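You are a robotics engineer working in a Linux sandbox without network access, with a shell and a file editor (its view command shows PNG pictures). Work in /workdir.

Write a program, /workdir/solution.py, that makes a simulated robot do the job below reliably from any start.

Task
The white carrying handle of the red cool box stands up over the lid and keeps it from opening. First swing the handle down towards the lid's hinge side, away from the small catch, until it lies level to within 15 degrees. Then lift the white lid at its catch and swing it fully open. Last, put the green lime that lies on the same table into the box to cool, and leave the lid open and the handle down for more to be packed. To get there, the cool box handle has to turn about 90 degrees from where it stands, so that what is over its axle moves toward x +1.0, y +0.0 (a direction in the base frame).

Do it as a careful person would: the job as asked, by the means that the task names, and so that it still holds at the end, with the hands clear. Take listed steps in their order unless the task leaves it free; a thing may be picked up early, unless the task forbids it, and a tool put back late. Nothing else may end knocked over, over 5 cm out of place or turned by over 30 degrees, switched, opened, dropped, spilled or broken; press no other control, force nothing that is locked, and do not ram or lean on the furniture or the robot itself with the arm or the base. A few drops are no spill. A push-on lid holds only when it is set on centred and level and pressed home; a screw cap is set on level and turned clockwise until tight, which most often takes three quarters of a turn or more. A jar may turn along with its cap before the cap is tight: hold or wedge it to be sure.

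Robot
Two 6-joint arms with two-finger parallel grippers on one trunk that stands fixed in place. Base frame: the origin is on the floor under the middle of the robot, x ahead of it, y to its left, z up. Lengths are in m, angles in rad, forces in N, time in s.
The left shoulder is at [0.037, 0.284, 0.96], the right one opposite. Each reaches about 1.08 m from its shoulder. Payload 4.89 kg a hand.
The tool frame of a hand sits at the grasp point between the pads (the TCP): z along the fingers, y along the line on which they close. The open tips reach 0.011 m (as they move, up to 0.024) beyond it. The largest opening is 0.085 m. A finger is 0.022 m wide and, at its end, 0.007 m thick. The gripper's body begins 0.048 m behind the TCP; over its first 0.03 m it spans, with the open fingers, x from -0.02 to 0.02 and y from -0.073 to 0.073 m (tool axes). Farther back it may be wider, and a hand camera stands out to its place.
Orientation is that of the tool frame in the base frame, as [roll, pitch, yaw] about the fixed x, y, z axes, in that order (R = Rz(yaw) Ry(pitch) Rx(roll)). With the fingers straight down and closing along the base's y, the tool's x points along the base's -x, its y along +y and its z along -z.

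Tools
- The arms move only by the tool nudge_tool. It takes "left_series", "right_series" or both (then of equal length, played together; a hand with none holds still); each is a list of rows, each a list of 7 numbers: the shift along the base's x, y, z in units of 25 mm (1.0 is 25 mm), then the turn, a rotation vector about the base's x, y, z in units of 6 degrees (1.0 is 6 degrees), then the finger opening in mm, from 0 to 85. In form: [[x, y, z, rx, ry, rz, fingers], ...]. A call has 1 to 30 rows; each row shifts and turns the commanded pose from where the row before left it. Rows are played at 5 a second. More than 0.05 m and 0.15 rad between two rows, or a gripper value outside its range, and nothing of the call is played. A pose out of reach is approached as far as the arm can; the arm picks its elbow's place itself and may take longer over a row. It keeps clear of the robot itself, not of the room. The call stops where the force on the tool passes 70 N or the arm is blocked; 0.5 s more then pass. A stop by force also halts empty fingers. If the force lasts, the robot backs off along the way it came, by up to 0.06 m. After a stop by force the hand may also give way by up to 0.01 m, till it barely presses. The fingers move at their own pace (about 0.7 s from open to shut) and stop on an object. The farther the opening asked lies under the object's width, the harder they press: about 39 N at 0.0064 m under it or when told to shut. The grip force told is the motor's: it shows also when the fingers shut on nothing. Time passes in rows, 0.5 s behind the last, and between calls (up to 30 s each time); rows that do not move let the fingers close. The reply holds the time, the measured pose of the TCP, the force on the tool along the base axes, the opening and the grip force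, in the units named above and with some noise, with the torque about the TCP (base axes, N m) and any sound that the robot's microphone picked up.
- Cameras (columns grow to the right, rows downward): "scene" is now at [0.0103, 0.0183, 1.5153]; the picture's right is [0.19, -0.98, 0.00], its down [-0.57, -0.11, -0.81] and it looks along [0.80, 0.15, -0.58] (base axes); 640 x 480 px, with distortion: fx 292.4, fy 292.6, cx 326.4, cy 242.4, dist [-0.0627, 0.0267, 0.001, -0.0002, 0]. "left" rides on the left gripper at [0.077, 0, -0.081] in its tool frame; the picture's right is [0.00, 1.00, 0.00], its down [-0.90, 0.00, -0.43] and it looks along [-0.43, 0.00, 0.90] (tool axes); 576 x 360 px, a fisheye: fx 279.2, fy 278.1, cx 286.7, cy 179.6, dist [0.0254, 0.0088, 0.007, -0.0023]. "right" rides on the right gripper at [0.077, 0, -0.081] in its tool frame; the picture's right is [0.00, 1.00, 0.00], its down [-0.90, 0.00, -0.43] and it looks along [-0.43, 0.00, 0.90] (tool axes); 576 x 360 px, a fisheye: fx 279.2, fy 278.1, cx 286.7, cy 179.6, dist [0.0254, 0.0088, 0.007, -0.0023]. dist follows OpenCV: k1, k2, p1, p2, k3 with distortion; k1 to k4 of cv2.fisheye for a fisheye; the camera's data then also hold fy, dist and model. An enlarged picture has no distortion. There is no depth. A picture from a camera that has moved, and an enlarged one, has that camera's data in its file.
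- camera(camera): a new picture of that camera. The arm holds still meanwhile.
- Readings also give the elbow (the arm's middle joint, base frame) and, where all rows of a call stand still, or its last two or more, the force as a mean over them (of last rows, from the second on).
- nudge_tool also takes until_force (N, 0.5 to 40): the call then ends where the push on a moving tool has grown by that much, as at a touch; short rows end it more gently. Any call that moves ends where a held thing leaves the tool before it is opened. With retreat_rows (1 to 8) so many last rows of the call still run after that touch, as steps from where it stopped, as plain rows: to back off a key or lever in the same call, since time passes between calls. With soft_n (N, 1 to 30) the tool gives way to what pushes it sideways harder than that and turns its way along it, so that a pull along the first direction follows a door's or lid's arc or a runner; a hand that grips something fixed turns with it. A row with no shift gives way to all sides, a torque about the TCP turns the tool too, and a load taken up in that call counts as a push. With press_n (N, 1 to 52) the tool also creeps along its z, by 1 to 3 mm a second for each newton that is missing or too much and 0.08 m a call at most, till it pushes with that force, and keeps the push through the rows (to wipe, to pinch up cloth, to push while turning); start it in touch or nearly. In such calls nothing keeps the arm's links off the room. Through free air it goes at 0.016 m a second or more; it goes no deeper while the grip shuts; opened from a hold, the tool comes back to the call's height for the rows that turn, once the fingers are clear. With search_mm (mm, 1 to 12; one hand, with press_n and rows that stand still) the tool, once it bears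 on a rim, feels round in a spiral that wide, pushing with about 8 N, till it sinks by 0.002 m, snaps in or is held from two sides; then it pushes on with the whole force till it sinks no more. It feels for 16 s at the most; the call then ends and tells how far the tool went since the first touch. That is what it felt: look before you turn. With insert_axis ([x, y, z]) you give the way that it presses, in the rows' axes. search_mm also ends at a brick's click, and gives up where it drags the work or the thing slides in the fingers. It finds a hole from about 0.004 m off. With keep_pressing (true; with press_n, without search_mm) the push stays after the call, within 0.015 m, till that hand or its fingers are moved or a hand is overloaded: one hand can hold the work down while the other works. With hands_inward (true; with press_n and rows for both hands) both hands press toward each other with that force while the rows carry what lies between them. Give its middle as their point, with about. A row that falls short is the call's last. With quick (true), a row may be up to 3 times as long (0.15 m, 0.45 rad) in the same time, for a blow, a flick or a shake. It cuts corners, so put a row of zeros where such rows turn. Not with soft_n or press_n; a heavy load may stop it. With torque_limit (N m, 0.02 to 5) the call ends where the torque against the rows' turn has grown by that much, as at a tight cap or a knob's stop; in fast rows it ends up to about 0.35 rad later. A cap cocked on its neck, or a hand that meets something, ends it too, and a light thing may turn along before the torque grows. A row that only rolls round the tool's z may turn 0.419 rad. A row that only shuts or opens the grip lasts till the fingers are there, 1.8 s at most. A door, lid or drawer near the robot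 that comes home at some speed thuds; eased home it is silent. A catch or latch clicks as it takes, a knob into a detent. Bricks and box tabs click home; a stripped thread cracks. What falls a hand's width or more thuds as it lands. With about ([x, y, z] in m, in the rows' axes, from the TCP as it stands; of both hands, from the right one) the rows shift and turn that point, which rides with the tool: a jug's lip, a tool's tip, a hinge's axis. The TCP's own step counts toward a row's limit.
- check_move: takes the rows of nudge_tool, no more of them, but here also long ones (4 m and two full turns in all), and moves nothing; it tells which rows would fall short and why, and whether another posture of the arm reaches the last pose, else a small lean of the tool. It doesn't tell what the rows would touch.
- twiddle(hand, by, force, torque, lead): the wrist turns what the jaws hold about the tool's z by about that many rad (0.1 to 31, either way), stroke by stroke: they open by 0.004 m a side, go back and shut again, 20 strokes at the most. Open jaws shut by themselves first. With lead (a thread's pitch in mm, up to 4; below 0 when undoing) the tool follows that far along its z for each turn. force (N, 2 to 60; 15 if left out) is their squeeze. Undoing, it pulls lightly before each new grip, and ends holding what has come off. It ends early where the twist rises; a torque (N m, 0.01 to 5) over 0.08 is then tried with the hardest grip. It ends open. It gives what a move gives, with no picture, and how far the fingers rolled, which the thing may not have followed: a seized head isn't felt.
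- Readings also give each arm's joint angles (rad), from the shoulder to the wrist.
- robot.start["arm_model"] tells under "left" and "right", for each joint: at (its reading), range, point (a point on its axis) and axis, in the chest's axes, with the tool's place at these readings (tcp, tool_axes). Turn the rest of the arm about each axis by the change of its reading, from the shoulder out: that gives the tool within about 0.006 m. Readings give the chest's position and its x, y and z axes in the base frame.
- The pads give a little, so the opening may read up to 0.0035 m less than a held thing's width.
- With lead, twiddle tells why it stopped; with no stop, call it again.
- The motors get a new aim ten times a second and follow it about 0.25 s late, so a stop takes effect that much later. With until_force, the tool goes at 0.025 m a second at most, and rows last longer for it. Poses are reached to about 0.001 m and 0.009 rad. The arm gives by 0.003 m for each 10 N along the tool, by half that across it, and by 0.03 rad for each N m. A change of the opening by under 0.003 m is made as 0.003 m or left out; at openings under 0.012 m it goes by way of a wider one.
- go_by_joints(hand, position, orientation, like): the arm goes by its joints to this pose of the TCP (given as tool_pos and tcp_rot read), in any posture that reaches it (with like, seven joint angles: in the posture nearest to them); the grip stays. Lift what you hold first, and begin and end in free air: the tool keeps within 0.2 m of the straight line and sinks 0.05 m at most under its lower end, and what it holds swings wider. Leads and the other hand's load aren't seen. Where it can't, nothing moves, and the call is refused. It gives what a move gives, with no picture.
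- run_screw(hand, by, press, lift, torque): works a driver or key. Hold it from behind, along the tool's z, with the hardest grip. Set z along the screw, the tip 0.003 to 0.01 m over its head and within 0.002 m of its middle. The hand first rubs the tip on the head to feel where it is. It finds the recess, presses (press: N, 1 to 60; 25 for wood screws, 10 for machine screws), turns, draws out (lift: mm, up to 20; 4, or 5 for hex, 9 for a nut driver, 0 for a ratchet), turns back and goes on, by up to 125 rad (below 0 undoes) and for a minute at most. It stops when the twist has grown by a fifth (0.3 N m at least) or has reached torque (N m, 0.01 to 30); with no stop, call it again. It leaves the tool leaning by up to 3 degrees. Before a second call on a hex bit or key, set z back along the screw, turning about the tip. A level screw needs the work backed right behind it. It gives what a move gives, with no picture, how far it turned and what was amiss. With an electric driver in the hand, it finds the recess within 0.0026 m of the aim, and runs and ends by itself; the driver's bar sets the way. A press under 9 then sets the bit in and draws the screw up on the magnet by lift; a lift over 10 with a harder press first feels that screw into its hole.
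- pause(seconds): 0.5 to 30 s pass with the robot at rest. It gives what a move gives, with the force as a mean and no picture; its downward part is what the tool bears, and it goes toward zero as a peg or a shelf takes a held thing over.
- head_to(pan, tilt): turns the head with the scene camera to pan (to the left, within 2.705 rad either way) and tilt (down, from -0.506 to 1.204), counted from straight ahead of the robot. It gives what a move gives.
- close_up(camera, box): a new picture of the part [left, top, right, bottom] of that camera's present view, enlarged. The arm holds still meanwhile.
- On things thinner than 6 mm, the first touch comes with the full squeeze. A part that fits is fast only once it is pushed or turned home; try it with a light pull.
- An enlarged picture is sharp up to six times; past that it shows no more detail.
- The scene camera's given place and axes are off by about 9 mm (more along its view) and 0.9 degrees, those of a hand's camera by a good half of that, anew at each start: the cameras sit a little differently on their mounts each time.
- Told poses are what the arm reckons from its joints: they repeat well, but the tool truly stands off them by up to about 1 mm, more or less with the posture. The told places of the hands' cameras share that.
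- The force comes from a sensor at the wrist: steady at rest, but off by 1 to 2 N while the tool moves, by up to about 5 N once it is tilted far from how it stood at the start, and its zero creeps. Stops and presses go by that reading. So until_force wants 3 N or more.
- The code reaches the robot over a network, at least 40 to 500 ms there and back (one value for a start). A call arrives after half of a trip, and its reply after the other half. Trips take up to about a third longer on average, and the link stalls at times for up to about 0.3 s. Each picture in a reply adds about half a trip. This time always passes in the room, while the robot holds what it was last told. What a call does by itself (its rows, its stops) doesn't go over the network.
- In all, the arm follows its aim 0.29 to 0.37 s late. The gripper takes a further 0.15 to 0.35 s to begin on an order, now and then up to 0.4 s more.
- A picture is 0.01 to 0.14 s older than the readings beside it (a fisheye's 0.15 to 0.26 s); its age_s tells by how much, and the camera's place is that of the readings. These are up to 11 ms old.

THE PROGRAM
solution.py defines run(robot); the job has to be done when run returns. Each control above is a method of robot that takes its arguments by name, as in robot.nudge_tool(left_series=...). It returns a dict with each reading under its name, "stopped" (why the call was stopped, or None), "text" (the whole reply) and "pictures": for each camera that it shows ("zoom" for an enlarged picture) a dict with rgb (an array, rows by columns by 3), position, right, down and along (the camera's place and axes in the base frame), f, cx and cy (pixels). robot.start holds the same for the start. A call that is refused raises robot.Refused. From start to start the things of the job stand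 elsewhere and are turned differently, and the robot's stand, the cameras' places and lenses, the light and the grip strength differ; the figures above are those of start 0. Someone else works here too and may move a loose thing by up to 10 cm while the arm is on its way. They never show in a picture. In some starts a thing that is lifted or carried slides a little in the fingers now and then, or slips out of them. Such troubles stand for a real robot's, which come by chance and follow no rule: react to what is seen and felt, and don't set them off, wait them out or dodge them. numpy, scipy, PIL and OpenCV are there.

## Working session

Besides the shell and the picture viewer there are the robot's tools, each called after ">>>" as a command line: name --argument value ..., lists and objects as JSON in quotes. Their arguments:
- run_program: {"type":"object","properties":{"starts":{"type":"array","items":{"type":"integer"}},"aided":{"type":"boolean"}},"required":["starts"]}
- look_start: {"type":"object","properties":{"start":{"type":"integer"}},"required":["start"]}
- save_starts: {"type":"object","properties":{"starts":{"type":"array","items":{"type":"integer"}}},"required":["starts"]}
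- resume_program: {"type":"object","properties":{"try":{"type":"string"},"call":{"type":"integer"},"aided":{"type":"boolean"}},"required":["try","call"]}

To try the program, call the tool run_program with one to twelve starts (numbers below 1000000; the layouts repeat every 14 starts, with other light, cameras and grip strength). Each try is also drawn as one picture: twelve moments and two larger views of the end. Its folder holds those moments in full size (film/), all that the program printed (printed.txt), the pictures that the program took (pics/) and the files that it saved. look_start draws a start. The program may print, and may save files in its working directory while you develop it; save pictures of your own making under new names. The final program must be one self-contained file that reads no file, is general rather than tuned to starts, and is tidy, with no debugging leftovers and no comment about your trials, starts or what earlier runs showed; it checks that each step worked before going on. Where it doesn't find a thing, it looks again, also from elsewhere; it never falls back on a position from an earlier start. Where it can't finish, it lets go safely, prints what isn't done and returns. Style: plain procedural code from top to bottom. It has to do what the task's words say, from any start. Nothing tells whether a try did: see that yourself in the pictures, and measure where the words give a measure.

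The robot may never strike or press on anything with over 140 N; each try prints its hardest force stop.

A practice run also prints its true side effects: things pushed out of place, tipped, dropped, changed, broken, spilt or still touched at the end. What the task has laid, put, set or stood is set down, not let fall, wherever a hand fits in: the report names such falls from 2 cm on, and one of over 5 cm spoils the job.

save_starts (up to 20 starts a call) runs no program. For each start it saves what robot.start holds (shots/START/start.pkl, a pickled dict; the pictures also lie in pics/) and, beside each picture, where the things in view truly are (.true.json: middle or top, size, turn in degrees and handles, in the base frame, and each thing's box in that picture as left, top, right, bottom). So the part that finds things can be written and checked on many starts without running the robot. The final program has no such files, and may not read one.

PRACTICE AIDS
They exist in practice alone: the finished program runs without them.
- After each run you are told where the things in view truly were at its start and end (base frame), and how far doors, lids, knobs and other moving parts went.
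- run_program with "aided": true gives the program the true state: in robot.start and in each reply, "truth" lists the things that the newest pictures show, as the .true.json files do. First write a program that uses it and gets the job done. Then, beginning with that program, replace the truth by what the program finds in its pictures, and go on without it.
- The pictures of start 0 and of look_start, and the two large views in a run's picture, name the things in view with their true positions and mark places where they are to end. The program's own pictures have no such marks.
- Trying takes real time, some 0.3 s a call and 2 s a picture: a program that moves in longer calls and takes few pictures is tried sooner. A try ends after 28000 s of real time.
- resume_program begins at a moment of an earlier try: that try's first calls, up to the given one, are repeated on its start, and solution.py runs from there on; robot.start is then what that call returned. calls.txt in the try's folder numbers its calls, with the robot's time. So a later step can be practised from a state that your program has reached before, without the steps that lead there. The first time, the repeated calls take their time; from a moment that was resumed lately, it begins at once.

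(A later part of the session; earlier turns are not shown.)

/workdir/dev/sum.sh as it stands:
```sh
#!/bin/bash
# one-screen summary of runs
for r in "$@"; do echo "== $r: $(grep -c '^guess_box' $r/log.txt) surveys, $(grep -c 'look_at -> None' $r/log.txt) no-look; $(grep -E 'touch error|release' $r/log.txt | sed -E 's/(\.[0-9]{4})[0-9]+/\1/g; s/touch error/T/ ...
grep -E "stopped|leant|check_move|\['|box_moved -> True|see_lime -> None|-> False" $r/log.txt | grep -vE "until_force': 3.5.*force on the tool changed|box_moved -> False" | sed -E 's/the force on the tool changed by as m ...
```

```bash
cd /workdir; for r in runs/021_start*; do dev/sum.sh $r; grep -E "FAULT|SLIP" $r/log.txt; done
```

```text
== runs/021_start28: 3 surveys, 0 no-look; T 0.0028 -0.0020 R -0.0004 [-0.044   0.0245  0.0702] 
FAULT ('lime', 1, array([-0.07,  0.07,  0.  ]))
== runs/021_start29: 3 surveys, 0 no-look; T 0.0020 -0.0005 R -0.0003 [-0.0508  0.019   0.0654] 
see_lime -> None  []  (0.0s)
FAULT ('lime', 2, array([-0.1,  0. ,  0. ]))
== runs/021_start30: 3 surveys, 0 no-look; T 0.0013 7.7999e-05 R 0.0051 [-0.0198 -0.0367  0.0583] 
see_lime -> None  []  (0.0s)
FAULT ('lime', 3, array([0.  , 0.07, 0.  ]))
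== runs/021_start31: 4 surveys, 1 no-look; T 0.0018 -0.0014 R -0.0008 [-0.0344  0.0006  0.0605] 
box_moved -> True  ((0.9215686274509803), ([-0.0398,  0.0498, -0.0011]), ([0.0009, 0.0011, 0.0013])) {'cool box handle': 0.0, 'cool box lid': -0.0} (0.2s)
handle_lies_level -> False  (([1., 1., 1., 1., 1., 1., 1., 1., 1., 1., 1., 1.]), ([ 1.,  1.,  1.,  1.,  1.,  1.,  1.,  1., nan, nan, nan, nan])) {'cool box handle': 0.0, 'cool box lid': -0.0} (0.0s)
handle_lies_level -> False  (([1., 1., 1., 1., 1., 1., 1., 1., 1., 1., 1., 1.]), ([1., 1., 1., 1., 1., 1., 1., 1., 1., 1., 1., 1.])) {'cool box handle': 0.0, 'cool box lid': -0.0} (0.0s)
handle_lies_level -> False  (([ 1.,  1.,  1.,  1.,  1.,  1.,  1.,  1.,  1., nan, nan, nan]), ([1., 1., 1., 1., 1., 1., 1., 1., 1., 1., 1., 1.])) {'cool box handle': 0.0, 'cool box lid': -0.0} (0.0s)
   t 143.0 left rows 19 {'until_force': 8} pos [0.724, 0.0812, 0.961] F [-0.2, -0.2, 0.8] w 0.0851 g 0.1 stopped in row 15 (left hand): FORCE  
FAULT ('box', 1, [0.04, -0.05, 0, 0.0])
== runs/021_start33: 4 surveys, 0 no-look; T 0.0010 -0.0006 R 0.0033 [-0.017  -0.0607  0.0565] 
   t 210.5 left rows 4 {'until_force': 8} pos [0.5562, -0.1636, 0.84] F [-0.1, 0.4, -0.2] w 0.0852 g 0.2 stopped in row 2 (left hand): the arm was blocked (forearm on something outside); the comm ['the left forearm leant on something, up to 81 N', 'hardest pre
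   t 212.1 left rows 4  pos [0.5397, -0.1702, 0.9172] F [0.2, 0.0, -0.5] w 0.0852 g 0.1  ['hardest press of base, trunk or arm so far: 80 N']
   t 213.2 left rows 1  pos [0.541, -0.1613, 0.9193] F [-0.5, 0.3, 0.0] w 0.0852 g 0.1  ['hardest press of base, trunk or arm so far: 80 N']
   t 218.5 left rows 5 {'until_force': 8} pos [0.5551, -0.1519, 0.8395] F [-0.5, 0.3, 0.0] w 0.0852 g 0.1  ['hardest press of base, trunk or arm so far: 80 N']
   t 221.7 left rows 3 {'until_force': 8} pos [0.5596, -0.1565, 0.8304] F [-0.5, 0.1, -0.2] w 0.0852 g 0.1 stopped in row 2 (left hand): the arm was blocked (forearm on something outside); the comm ['the left forearm leant on something, up to 80 N', 'hardest p
   t 223.4 left rows 5  pos [0.5449, -0.1636, 0.9078] F [-0.3, 0.3, -0.5] w 0.0852 g 0.0  ['the left forearm leant on something, up to 48 N', 'hardest press of base, trunk or arm so far: 80 N']
   t 224.6 left rows 1  pos [0.5412, -0.1613, 0.9188] F [-0.3, 0.0, -0.4] w 0.0852 g 0.0  ['hardest press of base, trunk or arm so far: 80 N']
   t 229.8 left rows 5 {'until_force': 8} pos [0.555, -0.1526, 0.8402] F [-0.1, 0.1, -0.1] w 0.0852 g 0.1  ['hardest press of base, trunk or arm so far: 80 N']
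   t 233.9 left rows 4 {'until_force': 8} pos [0.5575, -0.1647, 0.8347] F [0.3, 0.1, -0.1] w 0.0852 g 0.1 stopped in row 3 (left hand): the arm was blocked (forearm on something outside); the comm ['the left forearm leant on something, up to 80 N', 'hardest pr
   t 235.7 left rows 5  pos [0.5421, -0.1724, 0.9132] F [-0.3, -0.1, -0.4] w 0.0852 g 0.1  ['hardest press of base, trunk or arm so far: 80 N']
   t 236.8 left rows 1  pos [0.5414, -0.1627, 0.9178] F [-0.1, 0.3, -0.5] w 0.0852 g 0.0  ['hardest press of base, trunk or arm so far: 80 N']
   t 242.0 left rows 4 {'until_force': 8} pos [0.5546, -0.1524, 0.8399] F [-0.6, 0.2, 0.1] w 0.0852 g 0.1  ['hardest press of base, trunk or arm so far: 80 N']
   t 246.2 left rows 4 {'until_force': 8} pos [0.5583, -0.1634, 0.8321] F [0.0, -0.1, -0.3] w 0.0852 g 0.0 stopped in row 3 (left hand): the arm was blocked (forearm on something outside); the comm ['the left forearm leant on something, up to 79 N', 'hardest p
   t 248.0 left rows 5  pos [0.5428, -0.1715, 0.9108] F [-0.2, 0.3, -0.3] w 0.0852 g 0.0  ['hardest press of base, trunk or arm so far: 80 N']
   t 249.1 left rows 1  pos [0.5417, -0.1625, 0.9174] F [-0.1, 0.3, -0.4] w 0.0852 g 0.1  ['hardest press of base, trunk or arm so far: 80 N']
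   t 254.3 left rows 4 {'until_force': 8} pos [0.555, -0.1529, 0.8406] F [-0.3, 0.5, 0.4] w 0.0852 g 0.1  ['hardest press of base, trunk or arm so far: 80 N']
   t 257.8 left rows 4 {'until_force': 8} pos [0.5614, -0.1557, 0.8234] F [-0.1, 0.6, -2.0] w 0.0852 g 0.0 stopped in row 3 (left hand): the arm was blocked (forearm on something outside); the comm ['the left forearm leant on something, up to 78 N', 'hardest p
   t 259.4 left rows 4  pos [0.5462, -0.1634, 0.9016] F [-0.2, 0.4, -0.4] w 0.0852 g 0.1  ['the left forearm leant on something, up to 42 N', 'hardest press of base, trunk or arm so far: 80 N']
   t 260.5 left rows 1  pos [0.5415, -0.1615, 0.9177] F [-0.3, 0.4, -0.3] w 0.0852 g 0.0  ['hardest press of base, trunk or arm so far: 80 N']
   t 265.6 left rows 4 {'until_force': 8} pos [0.5546, -0.1522, 0.8407] F [-0.1, 0.8, 0.2] w 0.0852 g 0.0  ['hardest press of base, trunk or arm so far: 80 N']
   t 269.9 left rows 4 {'until_force': 8} pos [0.5592, -0.1639, 0.8295] F [0.1, 0.3, 0.0] w 0.0852 g 0.0 stopped in row 3 (left hand): the arm was blocked (forearm on something outside); the comm ['the left forearm leant on something, up to 80 N', 'hardest pre
   t 271.5 left rows 4  pos [0.5435, -0.1717, 0.9081] F [-0.5, 0.4, 0.2] w 0.0852 g 0.0  ['hardest press of base, trunk or arm so far: 80 N']
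   t 272.6 left rows 1  pos [0.5422, -0.1628, 0.9171] F [-0.2, 0.3, -0.4] w 0.0852 g 0.2  ['hardest press of base, trunk or arm so far: 80 N']
   t 277.8 left rows 4 {'until_force': 8} pos [0.5553, -0.1531, 0.8409] F [-0.3, 0.5, 0.0] w 0.0852 g 0.1  ['hardest press of base, trunk or arm so far: 80 N']
   t 282.3 left rows 4 {'until_force': 8} pos [0.5593, -0.1629, 0.8267] F [-0.4, 0.3, -0.1] w 0.0852 g 0.0 stopped in row 3 (left hand): the arm was blocked (forearm on something outside); the comm ['the left forearm leant on something, up to 80 N', 'hardest p
   t 283.9 left rows 4  pos [0.5446, -0.1713, 0.9046] F [0.1, 0.8, -0.2] w 0.0852 g 0.0  ['hardest press of base, trunk or arm so far: 80 N']
   t 285.0 left rows 1  pos [0.5422, -0.1625, 0.9188] F [0.0, 0.2, -0.4] w 0.0852 g 0.1  ['hardest press of base, trunk or arm so far: 80 N']
   t 290.2 left rows 5 {'until_force': 8} pos [0.5544, -0.1519, 0.8395] F [-0.4, 0.7, 0.4] w 0.0852 g 0.0  ['hardest press of base, trunk or arm so far: 80 N']
   t 294.6 left rows 3 {'until_force': 8} pos [0.5589, -0.1623, 0.8248] F [-0.2, 0.6, -0.3] w 0.0852 g 0.1 stopped in row 3 (left hand): the arm was blocked (forearm on something outside); the comm ['the left forearm leant on something, up to 79 N', 'hardest p
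   t 296.4 left rows 5  pos [0.5434, -0.1709, 0.9029] F [-0.2, 0.5, -0.1] w 0.0852 g 0.0  ['hardest press of base, trunk or arm so far: 80 N']
   t 297.5 left rows 1  pos [0.5418, -0.1622, 0.918] F [-0.1, 0.2, 0.0] w 0.0852 g 0.1  ['hardest press of base, trunk or arm so far: 80 N']
   t 302.8 left rows 4 {'until_force': 8} pos [0.5554, -0.1525, 0.8402] F [-0.4, 0.5, 0.2] w 0.0852 g 0.0  ['hardest press of base, trunk or arm so far: 80 N']
   t 307.3 left rows 3 {'until_force': 8} pos [0.5595, -0.1626, 0.8219] F [-0.3, 0.2, 0.0] w 0.0852 g 0.0 stopped in row 3 (left hand): the arm was blocked (forearm on something outside); the comm ['the left forearm leant on something, up to 80 N', 'hardest pr
   t 308.9 left rows 4  pos [0.5444, -0.1712, 0.8999] F [-0.2, 0.4, -0.4] w 0.0852 g 0.0  ['hardest press of base, trunk or arm so far: 80 N']
   t 314.6 left rows 24  pos [0.6269, 0.2595, 1.1207] F [-0.5, 1.1, -0.1] w 0.0852 g 0.1  ['hardest press of base, trunk or arm so far: 80 N']
see_lime -> None  []  (0.0s)
   t 321.4 left rows 23  pos [0.3905, 0.3811, 1.3359] F [0.3, -0.1, -0.2] w 0.0852 g 0.0  ['hardest press of base, trunk or arm so far: 80 N']
   t 325.8 left rows 7  pos [0.4035, 0.2502, 1.1541] F [0.4, -0.2, 0.4] w 0.0852 g 0.1  ['hardest press of base, trunk or arm so far: 80 N']
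   t 332.8 left rows 23  pos [0.367, 0.253, 1.1306] F [-0.5, 0.4, 0.5] w 0.0852 g 0.0  ['hardest press of base, trunk or arm so far: 80 N']
   t 341.3 left rows 30  pos [0.3974, 0.0089, 1.228] F [0.4, -0.4, -0.5] w 0.0852 g 0.1  ['hardest press of base, trunk or arm so far: 80 N']
   t 345.7 left rows 18  pos [0.5752, -0.0276, 1.093] F [-0.4, 1.0, 0.3] w 0.0852 g 0.2  ['hardest press of base, trunk or arm so far: 80 N']
   t 352.7 left rows 24  pos [0.3899, 0.3811, 1.3361] F [0.3, 0.2, -0.4] w 0.0852 g 0.0  ['hardest press of base, trunk or arm so far: 80 N']
   t 361.3 left rows 29  pos [0.5205, -0.1898, 0.9083] F [-0.5, 1.0, 0.3] w 0.0852 g 0.1  ['hardest press of base, trunk or arm so far: 80 N']
   t 366.6 left rows 5 {'until_force': 8} pos [0.5453, -0.1653, 0.836] F [-0.3, 0.6, 0.2] w 0.0852 g 0.0  ['hardest press of base, trunk or arm so far: 80 N']
   t 371.0 left rows 4 {'until_force': 8} pos [0.5646, -0.1474, 0.7799] F [-0.4, 0.4, 0.2] w 0.0852 g 0.1  ['hardest press of base, trunk or arm so far: 80 N']
   t 373.8 left rows 1  pos [0.5646, -0.1473, 0.78] F [-0.2, 0.7, 0.3] w 0.0592 g 0.0  ['hardest press of base, trunk or arm so far: 80 N']
   t 376.6 left rows 1  pos [0.5646, -0.1473, 0.78] F [-0.1, 0.3, 0.2] w 0.0564 g 0.0  ['hardest press of base, trunk or arm so far: 80 N']
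   t 379.3 left rows 1  pos [0.5646, -0.1473, 0.78] F [-0.4, 0.4, 0.6] w 0.0532 g 0.1  ['hardest press of base, trunk or arm so far: 80 N']
   t 382.1 left rows 1  pos [0.5646, -0.1473, 0.78] F [-0.4, 0.5, 0.6] w 0.0503 g 0.1  ['hardest press of base, trunk or arm so far: 80 N']
   t 384.9 left rows 1  pos [0.5646, -0.1473, 0.78] F [0.0, 0.2, 0.4] w 0.0467 g 1.0  ['hardest press of base, trunk or arm so far: 80 N']
   t 387.3 left rows 1  pos [0.5646, -0.1474, 0.7803] F [-0.5, 0.3, 1.1] w 0.0456 g 8.8  ['hardest press of base, trunk or arm so far: 80 N']
   t 390.4 left rows 6  pos [0.5465, -0.165, 0.8347] F [-0.3, 0.7, -0.8] w 0.0452 g 8.6  ['hardest press of base, trunk or arm so far: 80 N']
   t 394.7 left rows 17  pos [0.547, -0.1649, 1.1259] F [-0.4, 0.4, -0.8] w 0.0452 g 8.7  ['hardest press of base, trunk or arm so far: 80 N']
   t 400.4 left rows 24  pos [0.6125, 0.1872, 1.1252] F [0.1, 0.3, -1.0] w 0.0452 g 8.4  ['hardest press of base, trunk or arm so far: 80 N']
   t 413.1 left rows 29 {'until_force': 8} pos [0.6154, 0.1862, 0.8434] F [0.1, -0.1, -0.5] w 0.0452 g 8.8  ['hardest press of base, trunk or arm so far: 80 N']
   t 418.7 left rows 1  pos [0.6113, 0.1819, 0.8067] F [0.2, 0.0, 0.0] w 0.0604 g 0.0  ['hardest press of base, trunk or arm so far: 80 N']
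   t 426.6 left rows 30  pos [0.612, 0.188, 1.1036] F [-0.3, 0.3, -0.2] w 0.0604 g 0.0  ['hardest press of base, trunk or arm so far: 80 N']
   t 427.8 left rows 2  pos [0.6121, 0.1881, 1.1265] F [0.1, 0.0, -0.3] w 0.0604 g 0.1  ['hardest press of base, trunk or arm so far: 80 N']
   t 431.4 left rows 13  pos [0.3899, 0.3808, 1.335] F [0.5, 0.1, -0.4] w 0.0604 g 0.0  ['hardest press of base, trunk or arm so far: 80 N']
   t 433.0 left rows 1  pos [0.3898, 0.3808, 1.3352] F [0.5, -0.1, -0.6] w 0.0852 g 0.0  ['hardest press of base, trunk or arm so far: 80 N']
FAULT ('box', 3, [0.02, 0.06, 0, 0.0])
== runs/021_start34: 4 surveys, 0 no-look; T 0.0013 2.9296e-05 R 0.0061 [-0.0203 -0.045   0.0593] 
see_lime -> None  []  (0.0s)
FAULT ('slip', 1, 0.6)
SLIP at [ 0.5569 -0.2138  0.8126]
== runs/021_start35: 4 surveys, 5 no-look; T 0.0016 -0.0006 R 0.0070 [-0.0255  0.0162  0.06  ] 
   t 259.9 right rows 1  pos [0.5558, -0.3201, 0.9611] F [-0.8, -0.8, 0.1] w 0.0595 g 0.0  ['heard: thud']
see_lime -> None  []  (0.0s)
FAULT ('slip', 2, 0.5)
SLIP at [ 0.5559 -0.3201  0.9612]
== runs/021_start36: 3 surveys, 0 no-look; T 0.0020 -0.0004 R 0.2601 [-0.0206 -0.0185  0.3131] 
   t 280.2 left rows 1  pos [0.627, 0.21, 1.0625] F [-0.1, 1.0, 0.5] w 0.0605 g 0.1  ['heard: thud']
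FAULT ('slip', 3, 0.3)
SLIP at [0.627  0.2099 1.0627]
== runs/021_start37: 3 surveys, 0 no-look; T 0.0018 -0.0009 R 0.0198 [-0.0227 -0.0559  0.0729] 
see_lime -> None  []  (0.0s)
FAULT ('slip', 4, 0.6)
SLIP at [0.5612 0.1588 0.8228]
== runs/021_start38: 4 surveys, 0 no-look; T 0.0009 0.0001 R 0.0059 [-0.0257 -0.0307  0.0589] 
box_moved -> True  ((0.9414634146341463), ([ 0.0121, -0.0004, -0.0001]), ([0.0008, 0.001 , 0.0013])) {'cool box handle': -96.0, 'cool box lid': -0.0} (0.1s)
FAULT ('box', 2, [-0.012, 0.0, 0, 0.0])
== runs/021_start40: 4 surveys, 0 no-look; T 0.0023 -0.0007 R 0.0062 [-0.0257 -0.0393  0.0594] 
   t 280.2 right rows 1  pos [0.736, -0.163, 1.1012] F [-0.1, -0.5, -1.0] w 0.06 g 0.0  ['heard: thud']
FAULT ('slip', 2, 0.95)
SLIP at [ 0.7359 -0.163   1.1013]
== runs/021_start46: 4 surveys, 6 no-look; T 0.0014 -0.0009 R 0.0003 [-0.0383 -0.0052  0.0757] 
box_moved -> True  ((0.7580645161290323), ([ 0.0296,  0.0202, -0.0175]), ([0.0007, 0.0008, 0.0013])) {'cool box handle': -96.0, 'cool box lid': -0.0} (0.3s)
FAULT ('box', 2, [-0.03, -0.02, 0, 0.1])
```

```bash
cd /workdir/dev; ls; cat build.sh; wc -l p*.py; cat p5_lime.py p9_run.py
```

```text
arm.py
brief.sh
build.sh
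cam.py
common.py
debug_tail.py
e1.py
e2.py
e3.py
e4.py
e5.py
e6.py
e7.py
e8.py
e9.py
ed.py
faults.py
fit.py
kin.py
mont.py
p1_model.py
p2_io.py
p3_plans.py
p4_steps.py
p5_lime.py
p9_run.py
sum.sh
t_bottle.py
t_bottle2.py
t_bundle.py
t_caps.py
t_deep.py
t_dry.py
t_hull.py
t_lime.py
t_place.py
t_plans.py
t_red.py
t_replay.py
t_shape.py
t_shape2.py
t_vis.py
truth.py
x.sh
#!/bin/bash
cd /workdir/dev
cat p[0-9]_*.py > ../solution.py
[ "$1" = final ] || cat debug_tail.py >> ../solution.py
python3 -c "import ast;ast.parse(open('/workdir/solution.py').read())" && wc -l ../solution.py
  199 p1_model.py
  364 p2_io.py
  146 p3_plans.py
  139 p4_steps.py
  124 p5_lime.py
   18 p9_run.py
  990 total


# ---------------------------------------------------------------- the lime's steps

def look_down_at(job, spot, height):
    """A hand camera's picture of a spot from about this high above it, or None."""
    toward_robot = unit(-spot * [1, 1, 0])
    eyes = spot + height * np.array([Z + share * toward_robot + aside * np.cross(Z, toward_robot)
                                     for share in (0, 0.1, 0.3, 0.6) for aside in (0, 0.2, -0.2)])
    hand = look_at(job, spot, eyes)
    return hand and take(job, hand)


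def lime_in_box(job, picture):
    lime = picture and see_lime(job, picture, job["state"][2] + FLOOR + LIME_RADIUS)
    return bool(lime) and oblong_distance(*to_box(job["state"], lime[0])[:2], 0.09, 0.145, 0.02) < 0


def find_lime(job):
    """The lime's middle and heading on the table, looking all round the box if need be; or None."""
    around = to_base(job["state"], [[0, -0.35, 0], [-0.25, 0, 0], [0, 0.35, 0], [0.25, -0.3, 0], [0.25, 0.3, 0], [0, -0.6, 0]])
    pictures = itertools.chain((take(job, camera) for camera in CAMERAS[::-1]), (look_down_at(job, spot, 0.45) for spot in around))
    for picture in pictures:
        lime = picture and see_lime(job, picture, job["state"][2] + LIME_RADIUS)
        if lime and oblong_distance(*to_box(job["state"], lime[0])[:2], 0.12, 0.177, 0.03) > 0:
            return lime
    return None


def grip_lime(job, hand):
    """Close by small steps until the fingers press lightly, as a full squeeze crushes a lime. False if they are empty."""
    while job["reading"][hand + "_grasp_force"] < LIME_GRIP:
        if job["opening"][hand] < 0.034:
            return False
        set_fingers(job, hand, min(job["opening"][hand] - 0.0032, 0.0592))
    return True


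def hover_over(job, ways, lime):
    """Bring a hand over the lime, by preference the one that reaches deeper into the box. Returns that hand, or None."""
    plans = [(merit - 1200 * ways[hand][0][-1, 2], hand, point, frame)
             for hand in HANDS if ways[hand] for merit, point, frame in grasp_plans(job, hand, *lime)[:15:3]]
    for _, hand, point, frame in sorted(plans, key=lambda plan: -plan[0]):
        if rest(job, [other(hand)]) and travel(job, hand, joints_for(hand, point - 0.14 * frame[:, 2], frame)):
            return hand
    return None


def pick_lime(job, ways):
    """Take the lime, looking again on the way in, since it may be moved. Returns the hand that holds it, or None."""
    lime = None
    for tries in range(10):
        lime = lime or (rest(job) and find_lime(job))
        hand = lime and hover_over(job, ways, lime)
        if not hand:
            return None
        frame = pose_now(job, hand)[1]
        for back in (0.06, 0.0, None):
            settle(job)
            expected, lime = lime, see_lime(job, take(job, hand), job["state"][2] + LIME_RADIUS, near=lime[0])
            if not lime or np.linalg.norm(lime[0] - expected[0]) > 0.012:
                break
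            if back == 0.06 and abs(np.sin(lime[1] - expected[1])) > 0.25 + 0.1 * tries:
                break
            if back is None:
                if grip_lime(job, hand):
                    job["taken"] = (hand, *pose_now(job, hand))
                    return hand
                set_fingers(job, hand, 0.085)
            elif not follow(job, hand, [lime[0] - (LIME_DEPTH + back) * frame[:, 2]], [frame], until_force=8):
                break
        if back != 0.06:
            draw_back(job, hand, 0.08)
    return None


def set_lime_down(job, hand, points, frames):
    """Carry the lime over the box, lower it as far as it goes, let go there and come back up."""
    draw_back(job, hand, 0.06, 0.01)
    point, frame = pose_now(job, hand)
    if grip_lime(job, hand):
        travel(job, hand, joints_for(hand, np.r_[point[:2], points[0, 2]], frame), 0.025)
    if not (grip_lime(job, hand) and travel(job, hand, joints_for(hand, points[0], frames[0]), 0.025)):
        return
    if not grip_lime(job, hand) or box_moved(job, hand) or not in_reach(job, hand, points, frames):
        return
    if follow(job, hand, points[:-2], frames[:-2], until_force=8):
        follow(job, hand, points[-2:], frames[-2:], 0.003, until_force=3.5)
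    point = pose_now(job, hand)[0]
    print("release", point[2] - points[-1, 2], to_box(job["state"], point))
    if point[2] < job["state"][2] + FLOOR + LIME_RADIUS + LIME_DEPTH + 0.04:
        set_fingers(job, hand, max(LIME_RELEASE, job["reading"][hand + "_gripper_width"] + 0.012))
        job["taken"] = None
    above = points[:, 2] > min(point[2] + 0.003, points[1, 2])
    follow(job, hand, points[above][::-1], frames[above][::-1], 0.015)


def let_go(job):
    """Set the lime back where it was taken if a hand still has it, then open the hands and draw them clear."""
    if job["taken"] and grip_lime(job, job["taken"][0]):
        hand, point, frame = job["taken"]
        if not travel(job, hand, joints_for(hand, point - 0.06 * frame[:, 2], frame), 0.025):
            return
        follow(job, hand, [point], [frame], 0.004, until_force=4)
        set_fingers(job, hand, 0.085)
        draw_back(job, hand, 0.08)
    job["taken"] = None
    rest(job)
    for hand in HANDS:
        if job["opening"][hand] < 0.085:
            set_fingers(job, hand, 0.085)


def put_lime_in(job, attempt):
    """Put the lime into the box and see that it lies there."""
    ways = {hand: lowering_plan(job, hand) for hand in HANDS}
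    print("depths", {h: ways[h][0][-1, 2] - job["state"][2] - FLOOR - LIME_RADIUS - LIME_DEPTH for h in HANDS if ways[h]})
    hand = pick_lime(job, ways)
    if hand:
        set_lime_down(job, hand, *ways[hand])
        if not job["taken"] and lime_in_box(job, take(job, hand)):
            return True
        let_go(job)
    return not job["taken"] and lime_in_box(job, look_down_at(job, to_base(job["state"], [0, 0, FLOOR]), 0.45))


# ---------------------------------------------------------------- the job

def run(robot):
    job = {"robot": robot, "reading": robot.start, "state": np.zeros(22), "spread": np.eye(22), "catch known": False,
           "handle": 0.0, "lid": 0.0, "opening": dict.fromkeys(HANDS, 0.085), "taken": None}
    to_do = [(lower_handle, "swing the handle down"), (open_lid, "open the lid"), (put_lime_in, "put the lime into the box")]
    attempt = 0
    while to_do and attempt < 5:
        try:
            done = survey(job) and rest(job) and to_do[0][0](job, attempt)
            let_go(job)
        except robot.Refused as refusal:
            print("Refused:", refusal)
            done = False
        to_do, attempt = (to_do[1:], 0) if done else (to_do, attempt + 1)
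    print("Not done: " + ", ".join(name for _, name in to_do) + "." if to_do else "Done.")
```

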